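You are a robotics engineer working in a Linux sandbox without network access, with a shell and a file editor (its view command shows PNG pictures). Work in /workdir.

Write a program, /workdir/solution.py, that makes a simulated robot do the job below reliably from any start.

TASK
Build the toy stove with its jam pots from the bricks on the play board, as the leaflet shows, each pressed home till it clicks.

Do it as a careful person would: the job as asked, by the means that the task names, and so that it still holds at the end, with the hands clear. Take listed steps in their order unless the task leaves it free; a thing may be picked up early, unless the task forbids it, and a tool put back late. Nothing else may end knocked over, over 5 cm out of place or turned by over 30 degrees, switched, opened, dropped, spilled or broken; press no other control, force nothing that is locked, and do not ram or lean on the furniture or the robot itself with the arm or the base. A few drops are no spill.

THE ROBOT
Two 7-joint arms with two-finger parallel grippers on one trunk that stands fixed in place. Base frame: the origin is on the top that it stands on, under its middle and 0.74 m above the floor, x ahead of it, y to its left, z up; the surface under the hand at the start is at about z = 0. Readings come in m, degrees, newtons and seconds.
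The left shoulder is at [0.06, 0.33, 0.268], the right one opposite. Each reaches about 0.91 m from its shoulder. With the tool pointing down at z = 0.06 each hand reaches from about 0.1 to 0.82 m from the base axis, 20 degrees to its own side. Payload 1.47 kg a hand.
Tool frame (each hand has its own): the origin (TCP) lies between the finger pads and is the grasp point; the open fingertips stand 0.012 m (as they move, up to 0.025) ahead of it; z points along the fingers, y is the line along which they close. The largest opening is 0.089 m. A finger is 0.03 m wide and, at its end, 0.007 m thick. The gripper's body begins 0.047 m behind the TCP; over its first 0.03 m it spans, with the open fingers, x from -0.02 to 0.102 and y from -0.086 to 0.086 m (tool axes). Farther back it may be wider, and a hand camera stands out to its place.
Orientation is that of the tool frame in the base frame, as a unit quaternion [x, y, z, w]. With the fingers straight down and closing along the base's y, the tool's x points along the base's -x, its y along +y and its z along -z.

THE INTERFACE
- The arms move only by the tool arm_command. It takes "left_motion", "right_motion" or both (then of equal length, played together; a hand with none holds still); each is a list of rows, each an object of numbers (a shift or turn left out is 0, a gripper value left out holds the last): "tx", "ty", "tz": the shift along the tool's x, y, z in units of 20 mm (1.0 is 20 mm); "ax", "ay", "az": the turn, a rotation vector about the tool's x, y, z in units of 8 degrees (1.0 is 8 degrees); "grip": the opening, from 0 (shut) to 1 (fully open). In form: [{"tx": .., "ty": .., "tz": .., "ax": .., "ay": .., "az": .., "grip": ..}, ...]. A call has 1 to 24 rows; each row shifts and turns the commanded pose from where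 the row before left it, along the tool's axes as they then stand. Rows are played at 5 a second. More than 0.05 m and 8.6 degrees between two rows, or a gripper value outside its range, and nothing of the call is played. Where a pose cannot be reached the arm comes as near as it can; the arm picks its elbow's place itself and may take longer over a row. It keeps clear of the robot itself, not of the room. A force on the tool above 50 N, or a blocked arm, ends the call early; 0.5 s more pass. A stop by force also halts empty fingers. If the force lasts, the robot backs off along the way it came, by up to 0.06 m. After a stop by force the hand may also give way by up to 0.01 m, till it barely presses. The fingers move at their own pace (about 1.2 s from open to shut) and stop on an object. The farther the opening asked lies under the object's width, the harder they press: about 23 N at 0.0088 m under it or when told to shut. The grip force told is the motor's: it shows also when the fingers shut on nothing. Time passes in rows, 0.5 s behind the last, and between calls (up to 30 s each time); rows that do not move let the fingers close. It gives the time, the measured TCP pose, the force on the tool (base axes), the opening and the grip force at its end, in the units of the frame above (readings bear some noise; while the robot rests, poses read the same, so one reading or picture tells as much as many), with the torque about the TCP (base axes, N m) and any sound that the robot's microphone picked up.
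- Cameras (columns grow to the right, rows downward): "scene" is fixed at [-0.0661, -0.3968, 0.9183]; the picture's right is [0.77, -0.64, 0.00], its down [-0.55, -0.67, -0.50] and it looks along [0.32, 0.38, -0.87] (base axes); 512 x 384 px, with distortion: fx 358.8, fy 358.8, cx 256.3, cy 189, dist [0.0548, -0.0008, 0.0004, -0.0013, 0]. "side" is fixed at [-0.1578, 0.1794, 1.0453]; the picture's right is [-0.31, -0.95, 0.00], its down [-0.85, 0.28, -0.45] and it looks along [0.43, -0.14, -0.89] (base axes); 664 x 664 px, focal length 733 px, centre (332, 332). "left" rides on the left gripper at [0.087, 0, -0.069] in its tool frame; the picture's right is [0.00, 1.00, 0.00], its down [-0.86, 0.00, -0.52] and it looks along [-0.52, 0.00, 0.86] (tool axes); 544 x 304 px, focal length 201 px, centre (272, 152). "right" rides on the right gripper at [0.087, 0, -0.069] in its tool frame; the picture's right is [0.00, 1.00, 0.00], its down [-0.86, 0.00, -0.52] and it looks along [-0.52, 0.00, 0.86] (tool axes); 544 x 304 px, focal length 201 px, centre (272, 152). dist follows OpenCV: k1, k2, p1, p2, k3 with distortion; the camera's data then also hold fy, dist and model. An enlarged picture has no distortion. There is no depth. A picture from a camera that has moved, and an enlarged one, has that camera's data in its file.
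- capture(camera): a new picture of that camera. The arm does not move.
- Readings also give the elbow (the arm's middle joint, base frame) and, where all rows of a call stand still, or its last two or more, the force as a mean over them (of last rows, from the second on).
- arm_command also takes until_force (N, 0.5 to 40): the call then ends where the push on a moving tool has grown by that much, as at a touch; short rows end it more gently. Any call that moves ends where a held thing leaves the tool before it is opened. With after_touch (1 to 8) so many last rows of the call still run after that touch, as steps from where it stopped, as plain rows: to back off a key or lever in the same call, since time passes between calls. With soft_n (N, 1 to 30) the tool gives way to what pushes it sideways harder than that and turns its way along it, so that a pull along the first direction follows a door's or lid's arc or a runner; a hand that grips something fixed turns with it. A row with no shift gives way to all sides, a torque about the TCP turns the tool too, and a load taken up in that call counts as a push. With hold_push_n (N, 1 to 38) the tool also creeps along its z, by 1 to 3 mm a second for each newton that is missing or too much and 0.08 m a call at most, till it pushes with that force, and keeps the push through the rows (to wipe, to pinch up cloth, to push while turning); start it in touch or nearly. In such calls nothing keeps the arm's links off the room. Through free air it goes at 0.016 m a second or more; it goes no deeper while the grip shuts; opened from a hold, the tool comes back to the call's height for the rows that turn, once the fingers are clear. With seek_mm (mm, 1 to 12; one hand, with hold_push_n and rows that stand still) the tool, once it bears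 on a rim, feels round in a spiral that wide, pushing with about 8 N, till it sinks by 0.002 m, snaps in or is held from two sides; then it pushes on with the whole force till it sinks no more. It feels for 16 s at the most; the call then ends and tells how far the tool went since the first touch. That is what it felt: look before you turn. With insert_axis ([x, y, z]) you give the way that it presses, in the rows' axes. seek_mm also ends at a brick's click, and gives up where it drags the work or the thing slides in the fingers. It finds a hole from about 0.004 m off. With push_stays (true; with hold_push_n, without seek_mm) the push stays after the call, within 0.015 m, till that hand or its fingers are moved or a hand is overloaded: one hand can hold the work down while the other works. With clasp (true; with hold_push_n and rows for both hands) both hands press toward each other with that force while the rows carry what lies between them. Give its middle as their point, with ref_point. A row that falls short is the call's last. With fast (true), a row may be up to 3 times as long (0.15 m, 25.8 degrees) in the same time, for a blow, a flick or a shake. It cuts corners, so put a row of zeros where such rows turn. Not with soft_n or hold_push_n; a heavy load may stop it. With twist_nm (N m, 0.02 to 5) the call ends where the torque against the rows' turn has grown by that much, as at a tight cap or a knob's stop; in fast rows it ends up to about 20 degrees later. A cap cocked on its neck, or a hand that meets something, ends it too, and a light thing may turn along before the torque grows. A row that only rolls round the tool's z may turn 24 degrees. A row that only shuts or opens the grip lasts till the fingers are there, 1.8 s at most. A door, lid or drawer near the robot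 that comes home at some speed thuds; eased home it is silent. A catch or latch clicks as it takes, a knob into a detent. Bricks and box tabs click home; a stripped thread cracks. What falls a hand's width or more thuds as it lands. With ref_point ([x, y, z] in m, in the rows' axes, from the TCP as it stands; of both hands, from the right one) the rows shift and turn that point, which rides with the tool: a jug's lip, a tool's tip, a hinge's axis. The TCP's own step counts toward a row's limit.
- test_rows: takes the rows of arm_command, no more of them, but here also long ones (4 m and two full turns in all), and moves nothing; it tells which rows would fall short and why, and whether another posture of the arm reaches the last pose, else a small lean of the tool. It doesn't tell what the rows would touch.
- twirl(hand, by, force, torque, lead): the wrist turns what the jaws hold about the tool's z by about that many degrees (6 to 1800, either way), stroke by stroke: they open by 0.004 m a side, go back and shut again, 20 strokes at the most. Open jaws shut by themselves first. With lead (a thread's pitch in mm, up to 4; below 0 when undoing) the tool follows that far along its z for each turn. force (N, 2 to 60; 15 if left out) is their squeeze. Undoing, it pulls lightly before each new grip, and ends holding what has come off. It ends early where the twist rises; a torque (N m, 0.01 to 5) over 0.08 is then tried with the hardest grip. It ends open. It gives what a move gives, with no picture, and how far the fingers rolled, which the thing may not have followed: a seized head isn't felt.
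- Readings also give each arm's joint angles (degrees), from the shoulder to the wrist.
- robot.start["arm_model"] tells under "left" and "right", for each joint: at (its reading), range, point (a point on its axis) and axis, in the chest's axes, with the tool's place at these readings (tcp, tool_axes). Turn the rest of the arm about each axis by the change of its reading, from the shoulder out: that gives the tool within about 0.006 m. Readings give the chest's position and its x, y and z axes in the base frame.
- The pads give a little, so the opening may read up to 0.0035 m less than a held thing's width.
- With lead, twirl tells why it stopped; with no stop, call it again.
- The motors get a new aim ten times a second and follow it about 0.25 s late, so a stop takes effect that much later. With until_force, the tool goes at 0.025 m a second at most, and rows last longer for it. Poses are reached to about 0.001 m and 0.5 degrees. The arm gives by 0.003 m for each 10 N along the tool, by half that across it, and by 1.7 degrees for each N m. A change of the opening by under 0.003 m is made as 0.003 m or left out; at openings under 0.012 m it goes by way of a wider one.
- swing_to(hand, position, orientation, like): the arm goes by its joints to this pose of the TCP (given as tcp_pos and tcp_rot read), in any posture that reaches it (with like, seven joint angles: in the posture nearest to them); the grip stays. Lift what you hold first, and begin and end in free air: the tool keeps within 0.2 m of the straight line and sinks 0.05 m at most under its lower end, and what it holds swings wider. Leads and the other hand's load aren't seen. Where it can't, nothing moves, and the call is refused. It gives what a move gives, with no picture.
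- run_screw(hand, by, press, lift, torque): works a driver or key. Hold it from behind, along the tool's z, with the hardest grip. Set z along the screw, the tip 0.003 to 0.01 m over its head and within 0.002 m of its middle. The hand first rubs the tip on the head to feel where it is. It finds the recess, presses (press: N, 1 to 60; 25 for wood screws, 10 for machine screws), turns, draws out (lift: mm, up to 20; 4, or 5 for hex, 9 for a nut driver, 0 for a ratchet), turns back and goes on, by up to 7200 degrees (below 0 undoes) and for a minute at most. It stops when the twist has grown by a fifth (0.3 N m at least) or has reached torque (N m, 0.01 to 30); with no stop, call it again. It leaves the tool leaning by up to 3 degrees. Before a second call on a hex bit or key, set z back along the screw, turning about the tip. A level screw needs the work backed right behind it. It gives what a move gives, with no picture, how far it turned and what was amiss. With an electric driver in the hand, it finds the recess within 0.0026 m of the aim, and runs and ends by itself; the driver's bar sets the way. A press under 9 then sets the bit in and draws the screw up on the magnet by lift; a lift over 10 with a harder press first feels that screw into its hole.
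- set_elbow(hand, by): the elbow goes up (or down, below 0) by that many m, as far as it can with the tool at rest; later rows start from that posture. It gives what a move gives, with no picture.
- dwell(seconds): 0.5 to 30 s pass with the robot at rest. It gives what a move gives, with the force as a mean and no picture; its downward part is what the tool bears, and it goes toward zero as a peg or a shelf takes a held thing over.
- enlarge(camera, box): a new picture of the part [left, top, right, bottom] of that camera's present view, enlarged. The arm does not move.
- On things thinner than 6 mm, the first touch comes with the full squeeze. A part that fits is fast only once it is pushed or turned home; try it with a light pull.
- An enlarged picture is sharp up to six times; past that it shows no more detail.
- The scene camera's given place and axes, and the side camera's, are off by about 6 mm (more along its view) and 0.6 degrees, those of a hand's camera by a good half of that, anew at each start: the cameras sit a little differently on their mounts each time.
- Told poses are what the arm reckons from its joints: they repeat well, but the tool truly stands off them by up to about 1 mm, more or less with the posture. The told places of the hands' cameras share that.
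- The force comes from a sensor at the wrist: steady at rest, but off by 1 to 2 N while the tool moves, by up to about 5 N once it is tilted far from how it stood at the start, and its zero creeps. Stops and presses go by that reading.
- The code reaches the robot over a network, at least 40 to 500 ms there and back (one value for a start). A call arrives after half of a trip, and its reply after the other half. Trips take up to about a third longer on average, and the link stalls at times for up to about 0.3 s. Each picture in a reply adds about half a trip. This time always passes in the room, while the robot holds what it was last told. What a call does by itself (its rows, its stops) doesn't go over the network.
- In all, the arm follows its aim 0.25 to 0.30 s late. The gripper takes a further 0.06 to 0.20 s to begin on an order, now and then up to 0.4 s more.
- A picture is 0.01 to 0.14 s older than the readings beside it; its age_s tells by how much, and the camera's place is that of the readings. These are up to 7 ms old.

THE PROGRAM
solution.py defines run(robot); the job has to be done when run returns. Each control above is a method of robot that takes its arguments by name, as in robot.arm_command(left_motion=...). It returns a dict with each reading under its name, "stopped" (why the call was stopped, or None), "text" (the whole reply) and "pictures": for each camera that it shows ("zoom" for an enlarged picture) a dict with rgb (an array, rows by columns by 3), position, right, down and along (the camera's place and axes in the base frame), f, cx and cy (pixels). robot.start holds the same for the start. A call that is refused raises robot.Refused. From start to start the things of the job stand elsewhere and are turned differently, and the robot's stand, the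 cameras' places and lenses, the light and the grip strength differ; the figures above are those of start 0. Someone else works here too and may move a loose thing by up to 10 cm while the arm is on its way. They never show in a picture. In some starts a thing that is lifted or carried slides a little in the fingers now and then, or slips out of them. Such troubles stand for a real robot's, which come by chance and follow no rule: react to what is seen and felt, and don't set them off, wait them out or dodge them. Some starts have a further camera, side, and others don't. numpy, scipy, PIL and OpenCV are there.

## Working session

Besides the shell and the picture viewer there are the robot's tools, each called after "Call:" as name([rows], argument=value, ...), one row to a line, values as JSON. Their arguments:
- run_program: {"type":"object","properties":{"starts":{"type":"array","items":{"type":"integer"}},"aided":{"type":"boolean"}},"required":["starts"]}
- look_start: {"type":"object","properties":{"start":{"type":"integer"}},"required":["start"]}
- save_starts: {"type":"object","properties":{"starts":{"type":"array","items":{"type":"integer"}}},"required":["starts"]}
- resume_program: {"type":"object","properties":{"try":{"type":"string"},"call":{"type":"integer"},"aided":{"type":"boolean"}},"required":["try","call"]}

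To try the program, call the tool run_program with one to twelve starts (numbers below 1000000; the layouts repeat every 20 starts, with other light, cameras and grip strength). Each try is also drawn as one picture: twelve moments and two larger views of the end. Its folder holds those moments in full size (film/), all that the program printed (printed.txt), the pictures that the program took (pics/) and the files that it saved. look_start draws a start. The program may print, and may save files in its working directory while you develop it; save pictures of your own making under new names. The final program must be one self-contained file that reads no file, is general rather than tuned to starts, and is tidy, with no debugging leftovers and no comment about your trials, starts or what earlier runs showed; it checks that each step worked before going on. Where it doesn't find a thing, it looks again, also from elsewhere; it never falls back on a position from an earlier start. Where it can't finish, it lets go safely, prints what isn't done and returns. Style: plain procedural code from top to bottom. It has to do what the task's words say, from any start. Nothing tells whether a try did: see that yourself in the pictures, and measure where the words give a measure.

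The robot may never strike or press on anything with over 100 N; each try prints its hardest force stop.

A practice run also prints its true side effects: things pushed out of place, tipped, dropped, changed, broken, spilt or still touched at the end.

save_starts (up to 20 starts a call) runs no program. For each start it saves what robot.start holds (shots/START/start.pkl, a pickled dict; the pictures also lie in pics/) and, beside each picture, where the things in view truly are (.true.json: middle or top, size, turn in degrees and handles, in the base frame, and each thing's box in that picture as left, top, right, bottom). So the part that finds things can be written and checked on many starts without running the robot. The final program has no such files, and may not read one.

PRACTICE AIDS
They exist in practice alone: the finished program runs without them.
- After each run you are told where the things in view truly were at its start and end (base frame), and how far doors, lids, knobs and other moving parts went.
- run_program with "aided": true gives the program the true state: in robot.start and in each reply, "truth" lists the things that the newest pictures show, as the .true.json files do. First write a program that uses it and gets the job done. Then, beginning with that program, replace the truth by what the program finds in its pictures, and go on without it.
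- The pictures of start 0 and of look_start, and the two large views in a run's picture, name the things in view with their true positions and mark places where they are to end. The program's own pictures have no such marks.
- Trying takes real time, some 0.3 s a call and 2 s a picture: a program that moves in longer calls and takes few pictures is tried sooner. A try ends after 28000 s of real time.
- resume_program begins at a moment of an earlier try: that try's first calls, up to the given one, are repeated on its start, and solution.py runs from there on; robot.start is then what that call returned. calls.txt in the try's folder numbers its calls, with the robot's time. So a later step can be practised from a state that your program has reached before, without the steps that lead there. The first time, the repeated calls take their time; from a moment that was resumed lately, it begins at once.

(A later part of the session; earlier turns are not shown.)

Call:
run_program(starts=[2,7], aided=true)

```text
start 2: the program ran to its end; ended at 12 s after 24 calls; force stops 0; side effects: none; picture: runs/007_start2/film.png
truly, at the start (base frame, m): green base plate middle [0.278, 0.059, 0.011], turned -88.0 degrees; black two-by-three brick middle [0.193, 0.243, 0.016], turned 78.0 degrees; white two-by-three brick middle [0.418, 0.033, 0.018], turned -31.0 degrees; white two-by-three brick middle [0.373, 0.495, 0.012], turned 146.0 degrees; orange two-by-three brick middle [0.391, 0.178, 0.018], turned -164.0 degrees; white two-by-three brick middle [0.514, 0.226, 0.016], turned 149.0 degrees; white two-by-three brick middle [0.28, 0.314, 0.018], turned 144.0 degrees; dark grey three-by-three building plate middle [0.482, -0.166, 0.011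], turned 170.0 degrees; dark grey three-by-three building plate middle [0.116, -0.116, 0.005], turned 126.0 degrees; white one-by-six brick middle [0.174, -0.015, 0.012], turned -90.0 degrees; purple round brick middle [0.128, -0.026, 0.012], turned 109.0 degrees; blue round brick middle [0.376, 0.417, 0.012], turned -46.0 degrees; red round plate middle [0.317, -0.292, 0.009], turned 165.0 degrees; blue round brick middle [0.188, 0.425, 0.012], turned 76.0 degrees; yellow one-by-two brick middle [0.573, 0.392, 0.012], turned 4.0 degrees; black round plate middle [0.215, -0.214, 0.011], turned 121.0 degrees
truly, at the end (base frame, m): green base plate middle [0.278, 0.059, 0.011], turned -88.0 degrees; black two-by-three brick middle [0.193, 0.243, 0.016], turned 78.0 degrees; white two-by-three brick middle [0.418, 0.033, 0.018], turned -31.0 degrees; white two-by-three brick middle [0.373, 0.495, 0.012], turned 146.0 degrees; orange two-by-three brick middle [0.391, 0.178, 0.018], turned -164.0 degrees; white two-by-three brick middle [0.514, 0.226, 0.016], turned 149.0 degrees; white two-by-three brick middle [0.28, 0.314, 0.018], turned 144.0 degrees; dark grey three-by-three building plate middle [0.482, -0.166, 0.011], turned 170.0 degrees; dark grey three-by-three building plate middle [0.116, -0.116, 0.005], turned 126.0 degrees; white one-by-six brick middle [0.174, -0.015, 0.012], turned -90.0 degrees; purple round brick middle [0.128, -0.026, 0.012], turned 109.0 degrees; blue round brick middle [0.376, 0.417, 0.012], turned -46.0 degrees; red round plate middle [0.317, -0.292, 0.009], turned 165.0 degrees; blue round brick middle [0.188, 0.425, 0.012], turned 76.0 degrees; yellow one-by-two brick middle [0.573, 0.392, 0.012], turned 4.0 degrees; black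 round plate middle [0.215, -0.214, 0.011], turned 121.0 degrees
 here)
0 15 25 rmin 0.14 ort: row 16.. (row 16: the arm would meet the robot's body; short by 0.009 m and 0.0 degrees; no clear posture reaches the last pose from here)
0 15 90 rmin 0.14 ort: row 16.. (row 16: the arm would meet the robot's body; short by 0.012 m and 0.0 degrees; no clear posture reaches the last pose from here)
0 15 180 rmin 0.11 ort: row 19.. (row 19: the arm would meet the robot's body; short by 0.006 m and 0.0 degrees; no clear posture reaches the last pose from here)
0 15 270 rmin 0.14 ort: row 16.. (row 16: the arm would meet the robot's body; short by 0.012 m and 0.0 degrees; no clear posture reaches the last pose from here)
0 15 335 rmin 0.14 ort: row 16.. (row 16: the arm would meet the robot's body; short by 0.013 m and 0.0 degrees; no clear posture reaches the last pose from here)
0 30 25 rmin 0.11 ort: row 19.. (row 19: the arm would meet the robot's body; short by 0.011 m and 0.0 degrees; no clear posture reaches the last pose from here)
0 30 90 rmin 0.14 ort: row 16.. (row 16: the arm would meet the robot's body; short by 0.008 m and 0.0 degrees; no clear posture reaches the last pose from here)
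0 30 180 rmin 0.09 ort: row 21.. (row 21: the arm would meet the robot's body; short by 0.006 m and 0.0 degrees; no clear posture reaches the last pose from here)
0 30 270 rmin 0.14 ort: row 16.. (row 16: the arm would meet the robot's body; short by 0.008 m and 0.0 degrees; no clear posture reaches the last pose from here)
0 30 335 rmin 0.12 ort: row 18.. (row 18: the arm would meet the robot's body; short by 0.005 m and 0.0 degrees; no clear posture reaches the last pose from here)
0 45 25 rmin 0.11 ort: row 19.. (row 19: the arm would meet the robot's body; short by 0.006 m and 0.0 degrees; no clear posture reaches the last pose from here)
0 45 90 rmin 0.13 ort: row 17.. (row 17: the arm would meet the robot's body; short by 0.009 m and 0.0 degrees; no clear posture reaches the last pose from here)
0 45 180 rmin 0.09 ort: row 21.. (row 21: the arm would meet the robot's body; short by 0.006 m and 0.0 degrees; no clear posture reaches the last pose from here)
0 45 270 rmin 0.13 ort: row 17.. (row 17: the arm would meet the robot's body; short by 0.009 m and 0.0 degrees; no clear posture reaches the last pose from here)
0 45 335 rmin 0.11 ort: row 19.. (row 19: the arm would meet the robot's body; short by 0.006 m and 0.0 degrees; no clear posture reaches the last pose from here)
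18.03646683692932 7843.804643630981 7825.768176078796

start 7: the program ran to its end; ended at 17 s after 24 calls; force stops 0; side effects: none; picture: runs/007_start7/film.png
truly, at the start (base frame, m): green base plate middle [0.278, 0.259, 0.011], turned -88.0 degrees; black two-by-three brick middle [0.263, 0.653, 0.012], turned -160.0 degrees; white two-by-three brick middle [0.238, 0.493, 0.018], turned -64.0 degrees; white two-by-three brick middle [0.365, 0.39, 0.018], turned -100.0 degrees; orange two-by-three brick middle [0.512, 0.357, 0.016], turned -150.0 degrees; white two-by-three brick middle [0.438, 0.542, 0.018], turned -34.0 degrees; white two-by-three brick middle [0.554, 0.61, 0.012], turned 116.0 degrees; dark grey three-by-three building plate middle [0.455, 0.115, 0.011], turned 81.0 degrees; dark grey three-by-three building plate middle [0.302, 0.137, 0.011], turned -174.0 degrees; white one-by-six brick middle [0.1, 0.153, 0.012], turned 148.0 degrees; purple round brick middle [0.26, 0.058, 0.018], turned -88.0 degrees; blue round brick middle [0.29, 0.569, 0.018], turned 158.0 degrees; red round plate middle [0.08, 0.046, 0.005], turned 1.0 degrees; blue round brick middle [0.417, 0.716, 0.012], turned 0.0 degrees; yellow one-by-two brick middle [0.167, 0.484, 0.012], turned 127.0 degrees; black round plate middle [0.1, -0.047, 0.005], turned 20.0 degrees
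truly, at the end (base frame, m): green base plate middle [0.278, 0.259, 0.011], turned -88.0 degrees; black two-by-three brick middle [0.263, 0.653, 0.012], turned -160.0 degrees; white two-by-three brick middle [0.238, 0.493, 0.018], turned -64.0 degrees; white two-by-three brick middle [0.365, 0.39, 0.018], turned -100.0 degrees; orange two-by-three brick middle [0.512, 0.357, 0.016], turned -150.0 degrees; white two-by-three brick middle [0.438, 0.542, 0.018], turned -34.0 degrees; white two-by-three brick middle [0.554, 0.61, 0.012], turned 116.0 degrees; dark grey three-by-three building plate middle [0.455, 0.115, 0.011], turned 81.0 degrees; dark grey three-by-three building plate middle [0.302, 0.137, 0.011], turned -174.0 degrees; white one-by-six brick middle [0.1, 0.153, 0.012], turned 148.0 degrees; purple round brick middle [0.26, 0.058, 0.018], turned -88.0 degrees; blue round brick middle [0.29, 0.569, 0.018], turned 158.0 degrees; red round plate middle [0.08, 0.046, 0.005], turned 1.0 degrees; blue round brick middle [0.417, 0.716, 0.012], turned 0.0 degrees; yellow one-by-two brick middle [0.167, 0.484, 0.012], turned 127.0 degrees; black round plate middle [0.1, -0.047, 0.005], turned 20.0 degrees
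egrees; no clear posture reaches the last pose from here)
100 15 90 rmin 0.29 ort: row 1.. (row 1: joint 2.. at its end (1 is at the shoulder); short by 0.216 m and 103.0 degrees; no clear posture reaches the last pose from here)
100 15 180 rmin 0.29 ort: row 1.. (row 1: joint 2.. at its end (1 is at the shoulder); short by 0.217 m and 148.0 degrees; no clear posture reaches the last pose from here)
100 15 270 rmin 0.19 ort: row 11.. (row 11: the arm would meet the robot's body; short by 0.006 m and 0.0 degrees; no clear posture reaches the last pose from here)
100 15 335 rmin 0.19 ort: row 11.. (row 11: the arm would meet the robot's body; short by 0.008 m and 0.0 degrees; no clear posture reaches the last pose from here)
100 30 25 rmin 0.29 ort: row 1.. (row 1: joint 2.. at its end (1 is at the shoulder); short by 0.215 m and 70.0 degrees; no clear posture reaches the last pose from here)
100 30 90 rmin 0.29 ort: row 1.. (row 1: joint 2.. at its end (1 is at the shoulder); short by 0.216 m and 103.0 degrees; no clear posture reaches the last pose from here)
100 30 180 rmin 0.29 ort: row 1.. (row 1: joint 2.. at its end (1 is at the shoulder); short by 0.217 m and 148.0 degrees; no clear posture reaches the last pose from here)
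100 30 270 rmin 0.28 ort: row 2.. (row 2: joint 1 at its end (1 is at the shoulder); short by 0.062 m and 23.0 degrees; no clear posture reaches the last pose from here)
100 30 335 rmin 0.28 ort: row 2.. (row 2: joint 1 at its end (1 is at the shoulder); short by 0.064 m and 32.0 degrees; no clear posture reaches the last pose from here)
100 45 25 rmin 0.29 ort: row 1.. (row 1: joint 2.. at its end (1 is at the shoulder); short by 0.215 m and 70.0 degrees; no clear posture reaches the last pose from here)
100 45 90 rmin 0.29 ort: row 1.. (row 1: joint 2.. at its end (1 is at the shoulder); short by 0.216 m and 103.0 degrees; no clear posture reaches the last pose from here)
100 45 180 rmin 0.29 ort: row 1.. (row 1: joint 2.. at its end (1 is at the shoulder); short by 0.217 m and 148.0 degrees; no clear posture reaches the last pose from here)
100 45 270 rmin 0.28 ort: row 2.. (row 2: joint 1 at its end (1 is at the shoulder); short by 0.094 m and 37.0 degrees; no clear posture reaches the last pose from here)
100 45 335 rmin 0.28 ort: row 2.. (row 2: joint 1 at its end (1 is at the shoulder); short by 0.093 m and 47.0 degrees; no clear posture reaches the last pose from here)
21.398711919784546 7847.162652492523 7825.763939380646
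```

```bash
cd /workdir; for d in $(ls -d runs/* | tail -2); do cut -c1-220 $d/printed.txt; done
```

```text
go 8.5 None [0.35, 0.3298, 0.1507] [1.0, 0.002, -0.002, 0.0] F [0.1, 0.0, 0.2] T [-0.03, 0.03, -0.01] w 0.0888 0.1 [3.1, -30.4, -3.2, 158.4, -2.0, 52.2, 1.8] []
elbow 9.5 None [0.35, 0.3297, 0.1508] [1.0, 0.0, -0.002, 0.0] F [0.2, -0.2, 0.2] T [0.0, 0.04, 0.0] w 0.0888 0.0 [3.2, -30.5, -3.2, 158.4, -2.0, 52.2, 1.6] ['left hand out of reach, approached as far as the arm can: row 
0 0 25 rmin 0.18 ort: row 12.. (row 12: joint 4 at its end (1 is at the shoulder); short by 0.01 m and 0.0 degrees; no clear posture reaches the last pose from here)
0 0 90 rmin 0.18 ort: row 12.. (row 12: joint 4 at its end (1 is at the shoulder); short by 0.01 m and 0.0 degrees; no clear posture reaches the last pose from here)
0 0 180 rmin 0.18 ort: row 12.. (row 12: joint 4 at its end (1 is at the shoulder); short by 0.01 m and 0.0 degrees; no clear posture reaches the last pose from here)
0 0 270 rmin 0.18 ort: row 12.. (row 12: joint 4 at its end (1 is at the shoulder); short by 0.01 m and 0.0 degrees; no clear posture reaches the last pose from here)
0 0 335 rmin 0.21 ort: row 9.. (row 9: the arm would meet the robot's body; short by 0.006 m and 0.0 degrees; no clear posture reaches the last pose from here)
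0 15 25 rmin 0.14 ort: row 16.. (row 16: the arm would meet the robot's body; short by 0.009 m and 0.0 degrees; no clear posture reaches the last pose from here)
0 15 90 rmin 0.14 ort: row 16.. (row 16: the arm would meet the robot's body; short by 0.012 m and 0.0 degrees; no clear posture reaches the last pose from here)
0 15 180 rmin 0.11 ort: row 19.. (row 19: the arm would meet the robot's body; short by 0.006 m and 0.0 degrees; no clear posture reaches the last pose from here)
0 15 270 rmin 0.14 ort: row 16.. (row 16: the arm would meet the robot's body; short by 0.012 m and 0.0 degrees; no clear posture reaches the last pose from here)
0 15 335 rmin 0.14 ort: row 16.. (row 16: the arm would meet the robot's body; short by 0.013 m and 0.0 degrees; no clear posture reaches the last pose from here)
0 30 25 rmin 0.11 ort: row 19.. (row 19: the arm would meet the robot's body; short by 0.011 m and 0.0 degrees; no clear posture reaches the last pose from here)
0 30 90 rmin 0.14 ort: row 16.. (row 16: the arm would meet the robot's body; short by 0.008 m and 0.0 degrees; no clear posture reaches the last pose from here)
0 30 180 rmin 0.09 ort: row 21.. (row 21: the arm would meet the robot's body; short by 0.006 m and 0.0 degrees; no clear posture reaches the last pose from here)
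0 30 270 rmin 0.14 ort: row 16.. (row 16: the arm would meet the robot's body; short by 0.008 m and 0.0 degrees; no clear posture reaches the last pose from here)
0 30 335 rmin 0.12 ort: row 18.. (row 18: the arm would meet the robot's body; short by 0.005 m and 0.0 degrees; no clear posture reaches the last pose from here)
0 45 25 rmin 0.11 ort: row 19.. (row 19: the arm would meet the robot's body; short by 0.006 m and 0.0 degrees; no clear posture reaches the last pose from here)
0 45 90 rmin 0.13 ort: row 17.. (row 17: the arm would meet the robot's body; short by 0.009 m and 0.0 degrees; no clear posture reaches the last pose from here)
0 45 180 rmin 0.09 ort: row 21.. (row 21: the arm would meet the robot's body; short by 0.006 m and 0.0 degrees; no clear posture reaches the last pose from here)
0 45 270 rmin 0.13 ort: row 17.. (row 17: the arm would meet the robot's body; short by 0.009 m and 0.0 degrees; no clear posture reaches the last pose from here)
0 45 335 rmin 0.11 ort: row 19.. (row 19: the arm would meet the robot's body; short by 0.006 m and 0.0 degrees; no clear posture reaches the last pose from here)
18.03646683692932 7843.804643630981 7825.768176078796
go 8.3 None [0.3206, 0.3722, 0.2094] [-0.65, 0.76, -0.001, -0.001] F [-0.2, -0.1, -0.1] T [0.02, -0.02, 0.0] w 0.0887 0.0 [-119.8, -115.8, 40.8, 144.9, 62.5, 138.6, 175.8] ['left hand out of reach, approached as far as t
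elbow 9.4 None [0.3206, 0.3722, 0.2094] [-0.65, 0.76, -0.001, -0.001] F [-0.2, -0.1, 0.0] T [0.01, -0.03, 0.0] w 0.0887 0.1 [-119.8, -115.8, 40.8, 144.9, 62.5, 138.6, 175.8] ['left hand out of reach, approached as far as
100 0 25 rmin 0.29 ort: row 1.. (row 1: joint 2.. at its end (1 is at the shoulder); short by 0.215 m and 70.0 degrees; no clear posture reaches the last pose from here)
100 0 90 rmin 0.29 ort: row 1.. (row 1: joint 2.. at its end (1 is at the shoulder); short by 0.216 m and 103.0 degrees; no clear posture reaches the last pose from here)
100 0 180 rmin 0.29 ort: row 1.. (row 1: joint 2.. at its end (1 is at the shoulder); short by 0.217 m and 148.0 degrees; no clear posture reaches the last pose from here)
100 0 270 rmin 0.28 ort: row 2.. (row 2: the arm would meet the robot's body; short by 0.135 m and 50.0 degrees; no clear posture reaches the last pose from here)
100 0 335 rmin 0.28 ort: row 2.. (row 2: the arm would meet the robot's body; short by 0.144 m and 71.0 degrees; no clear posture reaches the last pose from here)
100 15 25 rmin 0.29 ort: row 1.. (row 1: joint 2.. at its end (1 is at the shoulder); short by 0.215 m and 70.0 degrees; no clear posture reaches the last pose from here)
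100 15 90 rmin 0.29 ort: row 1.. (row 1: joint 2.. at its end (1 is at the shoulder); short by 0.216 m and 103.0 degrees; no clear posture reaches the last pose from here)
100 15 180 rmin 0.29 ort: row 1.. (row 1: joint 2.. at its end (1 is at the shoulder); short by 0.217 m and 148.0 degrees; no clear posture reaches the last pose from here)
100 15 270 rmin 0.19 ort: row 11.. (row 11: the arm would meet the robot's body; short by 0.006 m and 0.0 degrees; no clear posture reaches the last pose from here)
100 15 335 rmin 0.19 ort: row 11.. (row 11: the arm would meet the robot's body; short by 0.008 m and 0.0 degrees; no clear posture reaches the last pose from here)
100 30 25 rmin 0.29 ort: row 1.. (row 1: joint 2.. at its end (1 is at the shoulder); short by 0.215 m and 70.0 degrees; no clear posture reaches the last pose from here)
100 30 90 rmin 0.29 ort: row 1.. (row 1: joint 2.. at its end (1 is at the shoulder); short by 0.216 m and 103.0 degrees; no clear posture reaches the last pose from here)
100 30 180 rmin 0.29 ort: row 1.. (row 1: joint 2.. at its end (1 is at the shoulder); short by 0.217 m and 148.0 degrees; no clear posture reaches the last pose from here)
100 30 270 rmin 0.28 ort: row 2.. (row 2: joint 1 at its end (1 is at the shoulder); short by 0.062 m and 23.0 degrees; no clear posture reaches the last pose from here)
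100 30 335 rmin 0.28 ort: row 2.. (row 2: joint 1 at its end (1 is at the shoulder); short by 0.064 m and 32.0 degrees; no clear posture reaches the last pose from here)
100 45 25 rmin 0.29 ort: row 1.. (row 1: joint 2.. at its end (1 is at the shoulder); short by 0.215 m and 70.0 degrees; no clear posture reaches the last pose from here)
100 45 90 rmin 0.29 ort: row 1.. (row 1: joint 2.. at its end (1 is at the shoulder); short by 0.216 m and 103.0 degrees; no clear posture reaches the last pose from here)
100 45 180 rmin 0.29 ort: row 1.. (row 1: joint 2.. at its end (1 is at the shoulder); short by 0.217 m and 148.0 degrees; no clear posture reaches the last pose from here)
100 45 270 rmin 0.28 ort: row 2.. (row 2: joint 1 at its end (1 is at the shoulder); short by 0.094 m and 37.0 degrees; no clear posture reaches the last pose from here)
100 45 335 rmin 0.28 ort: row 2.. (row 2: joint 1 at its end (1 is at the shoulder); short by 0.093 m and 47.0 degrees; no clear posture reaches the last pose from here)
21.398711919784546 7847.162652492523 7825.763939380646
```

```bash
cd /workdir && ls -la . src exp runs | head -80 && cat src/a_model.py
```

```text
.:
total 80
drwxr-xr-x 10 agent agent  4096 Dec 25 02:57 .
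drwxr-xr-x 22 root  root   4096 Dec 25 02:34 ..
drwxr-xr-x  2 agent agent  4096 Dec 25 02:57 __pycache__
-rw-r--r--  1 agent agent  1247 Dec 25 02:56 dev.py
drwxr-xr-x  2 agent agent  4096 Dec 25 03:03 exp
-rwxr-xr-x  1 agent agent   379 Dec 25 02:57 mk.sh
-rw-r--r--  1 agent agent   822 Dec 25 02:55 montage.py
drwxr-xr-x  2 agent agent  4096 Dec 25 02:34 pics
drwxr-xr-x  9 agent agent  4096 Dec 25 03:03 runs
drwxr-xr-x 22 agent agent  4096 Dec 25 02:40 shots
-rw-r--r--  1 agent agent 16686 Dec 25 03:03 solution.py
drwxr-xr-x  2 agent agent  4096 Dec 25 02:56 src
drwxr-xr-x  3 agent agent  4096 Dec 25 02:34 start0
-rw-r--r--  1 agent agent  1301 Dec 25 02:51 tools_rect.py
drwxr-xr-x  2 agent agent  4096 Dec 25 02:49 v

exp:
total 28
drwxr-xr-x  2 agent agent 4096 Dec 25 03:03 .
drwxr-xr-x 10 agent agent 4096 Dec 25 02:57 ..
-rw-r--r--  1 agent agent 2248 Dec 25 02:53 base.py
-rw-r--r--  1 agent agent 1364 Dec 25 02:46 e1.py
-rw-r--r--  1 agent agent 1466 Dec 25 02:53 e2.py
-rw-r--r--  1 agent agent 3018 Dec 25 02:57 e3.py
-rw-r--r--  1 agent agent 1444 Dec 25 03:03 e4.py

runs:
total 36
drwxr-xr-x  9 agent agent 4096 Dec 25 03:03 .
drwxr-xr-x 10 agent agent 4096 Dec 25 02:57 ..
drwxr-xr-x  4 agent agent 4096 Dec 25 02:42 002_start2
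drwxr-xr-x  4 agent agent 4096 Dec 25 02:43 003_start2
drwxr-xr-x  4 agent agent 4096 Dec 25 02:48 004_start1
drwxr-xr-x  4 agent agent 4096 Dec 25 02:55 005_start1
drwxr-xr-x  4 agent agent 4096 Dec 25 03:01 006_start1
drwxr-xr-x  4 agent agent 4096 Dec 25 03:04 007_start2
drwxr-xr-x  4 agent agent 4096 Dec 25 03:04 007_start7

src:
total 24
drwxr-xr-x  2 agent agent 4096 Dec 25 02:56 .
drwxr-xr-x 10 agent agent 4096 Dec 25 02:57 ..
-rw-r--r--  1 agent agent 6078 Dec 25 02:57 a_model.py
-rw-r--r--  1 agent agent 6731 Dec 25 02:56 b_fit.py
"""Build the toy stove with its jam pots from the loose bricks around the play board."""
import cv2
import numpy as np
from scipy import ndimage
from scipy.optimize import least_squares
from scipy.spatial.transform import Rotation

# ---------------------------------------------------------------- the bricks and the leaflet

PITCH, TALL, FLAT = 0.016, 0.0192, 0.0064
STUD_R, HOLE_R, STUD_H, PLAY, SEAM = 0.00464, 0.0029, 0.00425, 0.00025, 0.0004
BOARD = 0.006

# shape: studs along its x, studs along its y, height of the body, round or not
SHAPES = {
    "base plate": (8, 6, FLAT, False),
    "2x3 brick": (3, 2, TALL, False),
    "3x3 plate": (3, 3, FLAT, False),
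    "1x6 brick": (6, 1, TALL, False),
    "1x2 brick": (2, 1, TALL, False),
    "round brick": (2, 2, TALL, True),
    "round plate": (2, 2, FLAT, True),
    "small round brick": (1, 1, TALL, True),
}

# ---------------------------------------------------------------- poses, as 4 x 4 matrices


def pose(position=(0, 0, 0), turn=(0, 0, 0)):
    """The pose with this position and this rotation vector (radians)."""
    T = np.eye(4)
    T[:3, :3] = cv2.Rodrigues(np.array(turn, float))[0]
    T[:3, 3] = position
    return T


def spin(axis, degrees):
    return pose(turn=np.eye(3)["xyz".index(axis)] * np.radians(degrees))


def inverse(T):
    out = np.eye(4)
    out[:3, :3] = T[:3, :3].T
    out[:3, 3] = -T[:3, :3].T @ T[:3, 3]
    return out


def apply(T, points):
    return np.asarray(points) @ T[:3, :3].T + T[:3, 3]


def turn_of(T):
    return Rotation.from_matrix(T[:3, :3]).as_rotvec()


def norm(v):
    return np.linalg.norm(v, axis=-1)


def wrap(degrees, period=360):
    return (degrees + period / 2) % period - period / 2


def heading(v):
    return np.degrees(np.arctan2(v[1], v[0]))


def tilt_of(T):
    return np.degrees(np.arccos(np.clip(T[2, 2], -1, 1)))


# ---------------------------------------------------------------- edge models
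# A solid is (pose of its middle, half sizes, round or not). A brick's origin is the middle of its foot.


def half_size(shape):
    nx, ny, height, _ = SHAPES[shape]
    return np.array([nx * PITCH / 2 - PLAY, ny * PITCH / 2 - PLAY, height / 2])


def stud_places(shape):
    nx, ny, height, _ = SHAPES[shape]
    return [np.array([(i - (nx - 1) / 2) * PITCH, (j - (ny - 1) / 2) * PITCH, height])
            for i in range(nx) for j in range(ny)]


def body_solid(shape, T):
    half = half_size(shape)
    return T @ pose((0, 0, half[2])), half, SHAPES[shape][3]


def solids_of(shape, T):
    stud = np.array([STUD_R, STUD_R, STUD_H / 2])
    return [body_solid(shape, T)] + [(T @ pose(p + (0, 0, STUD_H / 2)), stud, True) for p in stud_places(shape)]


def line_samples(a, b, step):
    a, b = np.array(a, float), np.array(b, float)
    count = max(2, int(norm(b - a) / step))
    points = a + (b - a) * ((np.arange(count) + 0.5) / count)[:, None]
    return np.hstack([points, np.tile((b - a) / norm(b - a), (count, 1))])


def circle_samples(centre, radius, step):
    count = max(12, 4 * int(np.pi * radius / step / 2))
    angle = (np.arange(count) + 0.5) * 2 * np.pi / count
    c, s, zero = np.cos(angle), np.sin(angle), np.zeros(count)
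    return np.hstack([np.asarray(centre) + radius * np.stack([c, s, zero], 1), np.stack([-s, c, zero], 1)])


def edges_of(shape, eye, step):
    """Rows of (point, direction, class) on a brick's edges as seen from eye, all in the brick's axes."""
    a, b, _ = half_size(shape)
    height = SHAPES[shape][2]
    parts = []
    if SHAPES[shape][3]:
        parts += [(circle_samples((0, 0, height), a, step), 0), (circle_samples((0, 0, SEAM), a, step), 1)]
        if norm(eye[:2]) > 1.05 * a:
            for side in (-1, 1):
                angle = np.arctan2(eye[1], eye[0]) + side * np.arccos(a / norm(eye[:2]))
                x, y = a * np.cos(angle), a * np.sin(angle)
                parts.append((line_samples((x, y, SEAM), (x, y, height), step), 2))
    else:
        corners = [(a, b), (-a, b), (-a, -b), (a, -b)]
        for p, q in zip(corners, corners[1:] + corners[:1]):
            parts += [(line_samples((*p, height), (*q, height), step), 0), (line_samples((*p, SEAM), (*q, SEAM), step), 1),
                      (line_samples((*p, SEAM), (*p, height), step), 2)]
    for p in stud_places(shape):
        top = p + (0, 0, STUD_H)
        parts += [(circle_samples(top, STUD_R, step), 3), (circle_samples(top, HOLE_R, step), 4),
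                  (circle_samples(p, STUD_R, step), 5)]
    return np.vstack([np.column_stack([rows, np.full(len(rows), kind)]) for rows, kind in parts])


def hidden(points, eye, solids, skin=0.00015):
    """Which points cannot be seen from eye."""
    out = np.zeros(len(points), bool)
    for T, half, is_round in solids:
        start = (points - T[:3, 3]) @ T[:3, :3]
        way = (eye - points) @ T[:3, :3] + 1e-12
        half = half - skin
        t1, t2 = (-half - start) / way, (half - start) / way
        enter, leave = np.minimum(t1, t2), np.maximum(t1, t2)
        if is_round:
            a = way[:, 0] ** 2 + way[:, 1] ** 2
            b = start[:, 0] * way[:, 0] + start[:, 1] * way[:, 1]
            root = np.sqrt(np.maximum(b * b - a * (start[:, 0] ** 2 + start[:, 1] ** 2 - half[0] ** 2), 0))
            enter[:, 0], leave[:, 0] = (-b - root) / a, (-b + root) / a
        out |= np.maximum(enter.max(1), 0) < np.minimum(leave.min(1), 1)
    return out


def visible_edges(parts, T, eye, blockers, step):
    """The edge samples, in the model's axes, that show when a model of (shape, pose) parts stands at T."""
    eye = apply(inverse(T), eye)
    rows, solids = [], [(inverse(T) @ B, half, is_round) for B, half, is_round in blockers]
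    for shape, P in parts:
        own = edges_of(shape, apply(inverse(P), eye), step)
        rows.append(np.hstack([apply(P, own[:, :3]), own[:, 3:6] @ P[:3, :3].T, own[:, 6:]]))
        solids += solids_of(shape, P)
    rows = np.vstack(rows)
    for solid in sorted(solids, key=lambda solid: -solid[1].prod()):
        rows = rows[~hidden(rows[:, :3], eye, [solid])]
    return rows
```

```bash
cd /workdir && cat src/b_fit.py && cat dev.py && cat exp/base.py && cat mk.sh && cat montage.py
```

```text
# ---------------------------------------------------------------- fitting models to pictures


def camera_pose(picture):
    T = np.eye(4)
    T[:3, :3] = Rotation.from_matrix(np.array([picture[k] for k in ("right", "down", "along")]).T).as_matrix()
    T[:3, 3] = picture["position"]
    return T


def make_view(picture, correction=np.eye(4)):
    """A picture with its camera's corrected pose, its gradients and its field of edge directions."""
    told = camera_pose(picture)
    rgb = np.asarray(picture["rgb"], np.float32)
    smooth = cv2.GaussianBlur(np.sqrt(rgb + 6), (0, 0), 0.9)
    gx, gy = cv2.Scharr(smooth, cv2.CV_32F, 1, 0) / 32, cv2.Scharr(smooth, cv2.CV_32F, 0, 1) / 32
    xx, yy, xy = (gx * gx).sum(2), (gy * gy).sum(2), (gx * gy).sum(2)
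    grain = float(np.sqrt(np.percentile(xx + yy, 35))) + 0.004
    scale = (xx + yy) * 0.5 + 0.5 * cv2.GaussianBlur(xx + yy, (0, 0), 2.0) + (2.5 * grain) ** 2
    field = np.dstack([(xx - yy) / scale, 2 * xy / scale])
    return {"T": told @ correction, "told": told, "rgb": rgb, "gx": gx, "gy": gy, "grain": grain, "field": field,
            "f": picture["f"], "centre": np.array([picture["cx"], picture["cy"]]) - 0.5,
            "size": np.array(rgb.shape[1::-1])}


def project(view, points):
    q = apply(inverse(view["T"]), points)
    return view["f"] * q[..., :2] / np.maximum(q[..., 2:], 1e-3) + view["centre"]


def in_picture(view, pixels, border=0):
    return ((pixels > border) & (pixels < view["size"] - 1 - border)).all(-1)


def on_level(view, pixels, z):
    """Where the rays through these pixels come down to height z."""
    flat = (np.asarray(pixels, float) - view["centre"]) / view["f"]
    rays = np.concatenate([flat, np.ones(flat.shape[:-1] + (1,))], -1) @ view["T"][:3, :3].T
    return view["T"][:3, 3] + rays * (z - view["T"][2, 3]) / np.minimum(rays[..., 2:], -1e-3)


def pixel_size(view, point):
    return apply(inverse(view["T"]), point)[2] / view["f"]


def sample(image, pixels):
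    pixels = np.asarray(pixels, np.float32)
    return cv2.remap(image, pixels[..., 0], pixels[..., 1], cv2.INTER_LINEAR, borderMode=cv2.BORDER_CONSTANT)


def project_edges(view, rows, T):
    """Pixels of the edge samples and the edges' normals in the picture."""
    pixels = project(view, apply(T, rows[:, :3]))
    along = project(view, apply(T, rows[:, :3] + 1e-4 * rows[:, 3:6])) - pixels
    along /= norm(along)[:, None] + 1e-12
    return pixels, np.stack([-along[:, 1], along[:, 0]], 1)


def slide_search(view, rows, T, reach):
    """The best match of the edges when shifted by up to reach (m) across the view: its score and pose."""
    if len(rows) < 8:
        return 0.0, T
    pixels, normals = project_edges(view, rows, T)
    middle = apply(T, rows[:, :3].mean(0))
    size = pixel_size(view, middle)
    keep = in_picture(view, pixels, -reach / size)
    if keep.sum() < 8:
        return 0.0, T
    cells, (nx, ny) = np.round(pixels[keep]).astype(int), normals[keep].T
    low, span = cells.min(0), int(reach / size) + 1
    width, height = cells.max(0) - low + 1
    template = np.zeros((height, width, 2), np.float32)
    np.add.at(template, (cells[:, 1] - low[1], cells[:, 0] - low[0]), np.stack([nx * nx - ny * ny, 2 * nx * ny], 1))
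    shift = np.array([[1, 0, span - low[0]], [0, 1, span - low[1]]], float)
    window = cv2.warpAffine(view["field"], shift, (width + 2 * span, height + 2 * span), flags=cv2.INTER_NEAREST)
    scores = cv2.GaussianBlur(cv2.matchTemplate(window, template, cv2.TM_CCORR), (0, 0), max(0.7, 0.0003 / size))
    _, best, _, place = cv2.minMaxLoc(scores)
    moved = on_level(view, project(view, middle) + np.array(place) - span, middle[2])
    return best / keep.sum(), pose(moved - middle) @ T


def edge_offsets(view, pixels, normals, reach):
    """How far along its normal the picture's edge lies from each sample, and how clear that edge is (0 to 1)."""
    steps = np.arange(-np.ceil(2 * reach) - 1, np.ceil(2 * reach) + 2) / 2
    spots = pixels[:, None] + steps[None, :, None] * normals[:, None]
    gx, gy = sample(view["gx"], spots), sample(view["gy"], spots)
    nx, ny = normals[:, None, :1], normals[:, None, 1:]
    across, along = norm(gx * nx + gy * ny), norm(gy * nx - gx * ny)
    before, here, after = across[:, :-2], across[:, 1:-1], across[:, 2:]
    peaks = (here >= before) & (here > after) & (here > 1.5 * along[:, 1:-1])
    merit = peaks * np.sqrt(here) * np.exp(-(steps[1:-1] / reach) ** 2)
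    pick = np.arange(len(pixels)), merit.argmax(1)
    bend = np.minimum(before[pick] - 2 * here[pick] + after[pick], -1e-9)
    offsets = steps[1:-1][pick[1]] + np.clip(0.25 * (before[pick] - after[pick]) / bend, -0.5, 0.5)
    clear = here[pick] ** 2 / (here[pick] ** 2 + (3 * view["grain"]) ** 2)
    return offsets, clear * peaks[pick] * in_picture(view, pixels, 3)


def refine(views, parts, T, blockers=(), prior=None, reach=0.0012):
    """Fit a model's pose to the edges in the views. prior is (pose, spread of shift and turn in the model's axes).
    Gives the pose and the share of the model's edges that the pictures bear out."""
    anchor, spread = prior or (T, (0.02, 0.02, 0.02, 0.5, 0.5, 0.5))
    stiff = 1 / np.array(spread) ** 2
    for stage in (1.0, 0.6, 0.35):
        models = []
        for view in views:
            size = pixel_size(view, T[:3, 3])
            step = float(np.clip(3 * size, 0.0008, 0.002))
            models.append((view, visible_edges(parts, T, view["T"][:3, 3], blockers, step), size))
        for _ in range(4):
            off = inverse(T) @ anchor
            A, b = np.diag(stiff), stiff * np.concatenate([off[:3, 3], turn_of(off)])
            good, count = 0.0, 1e-9
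            for view, rows, size in models:
                if len(rows) == 0:
                    continue
                window = max(stage * reach / size, 1.5)
                pixels, normals = project_edges(view, rows, T)
                offsets, clear = edge_offsets(view, pixels, normals, window)
                M = inverse(view["T"]) @ T
                q = apply(M, rows[:, :3])
                pull = np.column_stack([normals, -(normals * q[:, :2]).sum(1) / q[:, 2]]) * view["f"] / q[:, 2:]
                pull = pull @ M[:3, :3]
                J = np.hstack([pull, np.cross(rows[:, :3], pull)])
                weight = clear / (1 + (2.5 * offsets / window) ** 2) * (size / 0.0006) ** 2
                A += J.T @ (weight[:, None] * J)
                b += J.T @ (weight * offsets)
                good += (clear * (np.abs(offsets) < max(1.0, 0.0004 / size))).sum()
                count += in_picture(view, pixels, 3).sum()
            change = np.linalg.solve(A, b)
            T = T @ pose(change[:3], change[3:])
    return T, good / count
import json,glob,numpy as np,cv2,time,sys,re
for _f in sorted(glob.glob('/workdir/src/*.py')): exec(compile(open(_f).read(),_f,'exec'))
def loadpic(f):
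    p=json.load(open(f[:-4]+'.json')); p={k:(np.array(v) if isinstance(v,list) else v) for k,v in p.items()}
    p['rgb']=cv2.imread(f)[...,::-1].copy(); return p
def draw(view,parts,T,blockers=(),k=2,img=None,col=(0,255,255)):
    if img is None: img=cv2.resize(np.clip(view['rgb']*1.4,0,255).astype('u1')[...,::-1],None,fx=k,fy=k,interpolation=cv2.INTER_CUBIC)
    rows=visible_edges(parts,T,view['T'][:3,3],blockers,max(0.0008,2*pixel_size(view,T[:3,3])))
    px,_=project_edges(view,rows,T)
    for p in ((px+0.5)*k-0.5): cv2.circle(img,(int(round(p[0])),int(round(p[1]))),0 if k<2 else 1,col,-1)
    return img
def grid(ims,cols,out='/workdir/v/a.png'):
    h=max(i.shape[0] for i in ims); w=max(i.shape[1] for i in ims)
    W=np.zeros((h*((len(ims)+cols-1)//cols),w*cols,3),'u1')
    for n,i in enumerate(ims): W[h*(n//cols):h*(n//cols)+i.shape[0],w*(n%cols):w*(n%cols)+i.shape[1]]=i
    cv2.imwrite(out,W)
def fmt(T):
    return '%s rv %s'%(np.round(T[:3,3]*1000,2),np.round(Rotation.from_matrix(T[:3,:3]).as_euler('xyz',degrees=True),2))
np.set_printoptions(suppress=True,linewidth=200)
import numpy as np, time, pickle, os
from scipy.spatial.transform import Rotation as Rot
D=Rot.from_quat([0,1,0,0])
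S={}
def down(psi,pitch=0):
    return Rot.from_euler('z',psi,degrees=True)*D*Rot.from_euler('y',pitch,degrees=True)
def pose(h):
    r=S['r']
    return np.array(r[h+'_tcp_pos']),Rot.from_quat(r[h+'_tcp_rot'])
def rows_to(p,R,p1,R1,step=0.04,astep=8):
    rv=(R.inv()*R1).as_rotvec(degrees=True)
    n=int(max(1,np.ceil(np.linalg.norm(p1-p)/step),np.ceil(np.linalg.norm(rv)/astep)))
    rows=[]
    for i in range(n):
        Ri=R*Rot.from_rotvec(rv*i/n,degrees=True)
        d=Ri.inv().apply((p1-p)/n)/0.02
        a=rv/n/8
        rows.append(dict(tx=d[0],ty=d[1],tz=d[2],ax=a[0],ay=a[1],az=a[2]))
    return [{k:float(v) for k,v in r.items()} for r in rows]
def show(h,tag=''):
    r=S['r']
    std=('t:','left_','right_','chest')
    extra=[l for l in r['text'].split('\n') if not l.startswith(std) and 'joints allow' not in l]
    print(tag,r['t'],r['stopped'],r[h+'_tcp_pos'],r[h+'_tcp_rot'],'F',r[h+'_contact_force'],'T',r[h+'_torque'],'w',r[h+'_gripper_width'],r[h+'_grasp_force'],r[h+'_joint angles'],extra)
def cmd(h,rows,tag='',**kw):
    S['r']=S['robot'].arm_command(**{h+'_motion':rows},**kw)
    if tag is not None: show(h,tag)
def go(h,p1,R1,grip=None,step=0.04,tag='go',**kw):
    p,R=pose(h)
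    rows=rows_to(p,R,np.array(p1,float),R1,step)
    if grip is not None: rows[0]['grip']=grip
    for i in range(0,len(rows),24):
        cmd(h,rows[i:i+24],tag,**kw)
def dwell(h,s=0.5,tag='dwell'):
    S['r']=S['robot'].dwell(seconds=s)
    if tag is not None: show(h,tag)
def cam(h):
    p,R=pose(h)
    M=R.as_matrix()
    a=np.radians(31.1)
    return p+M@[0.087,0,-0.069],np.array([M@[0,1,0],M@[-np.cos(a),0,-np.sin(a)],M@[-np.sin(a),0,np.cos(a)]])
def zoom(h,P,z):
    c,A=cam(h)
    q=A@(np.array(P)-c)
    u,v=272+200.9*q[0]/q[2],152+200.9*q[1]/q[2]
    w,hh=272/z,152/z
    u=np.clip(u,w,544-w); v=np.clip(v,hh,304-hh)
    return S['robot'].enlarge(camera=h,box=[float(u-w),float(v-hh),float(u+w),float(v+hh)])
def tip(w):
    s=(0.035465-(0.0889-w)/2)/0.055
    return 0.012+0.055*np.sqrt(1-s*s)-0.04204
def truth(name,r=None):
    r=r or S['robot'].start
    return [t for t in r['truth'] if t['name']==name]
#!/bin/bash
# mk.sh exp/eN.py : library + old helpers + experiment
cd /workdir
(cat src/*.py; sed -e 's/def pose(h)/def pose_(h)/; s/=pose(h)/=pose_(h)/' exp/base.py; echo "def fmt(T):
    return '%s rv %s'%(np.round(T[:3,3]*1000,2),np.round(Rotation.from_matrix(T[:3,:3]).as_euler('xyz',degrees=True),2))
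np.set_printoptions(suppress=True,linewidth=200)"; cat $1) > solution.py
import sys,glob
from PIL import Image, ImageDraw
def montage(fs,out='v/a.png',cols=4,scale=1.0,rot=180):
    w,h=int(544*scale),int(304*scale)
    W=Image.new('RGB',(w*cols,h*((len(fs)+cols-1)//cols)))
    for i,f in enumerate(fs):
        im=Image.open(f).convert('RGB').rotate(rot).resize((w,h),Image.LANCZOS)
        ImageDraw.Draw(im).text((3,3),f.split('/')[-1][:-4],fill=(255,255,0))
        W.paste(im,(w*(i%cols),h*(i//cols)))
    W.save(out)
if __name__=='__main__':
    fs=[f for f in sorted(glob.glob(sys.argv[1]+'/pics/*.png')) if '/000_' not in f]
    a,b=(int(sys.argv[2]),int(sys.argv[3])) if len(sys.argv)>3 else (0,999)
    fs=[f for f in fs if a<=int(f.split('/')[-1].split('_')[0])<=b]
    montage(fs,cols=int(sys.argv[4]) if len(sys.argv)>4 else 4,scale=float(sys.argv[5]) if len(sys.argv)>5 else 0.9)
```

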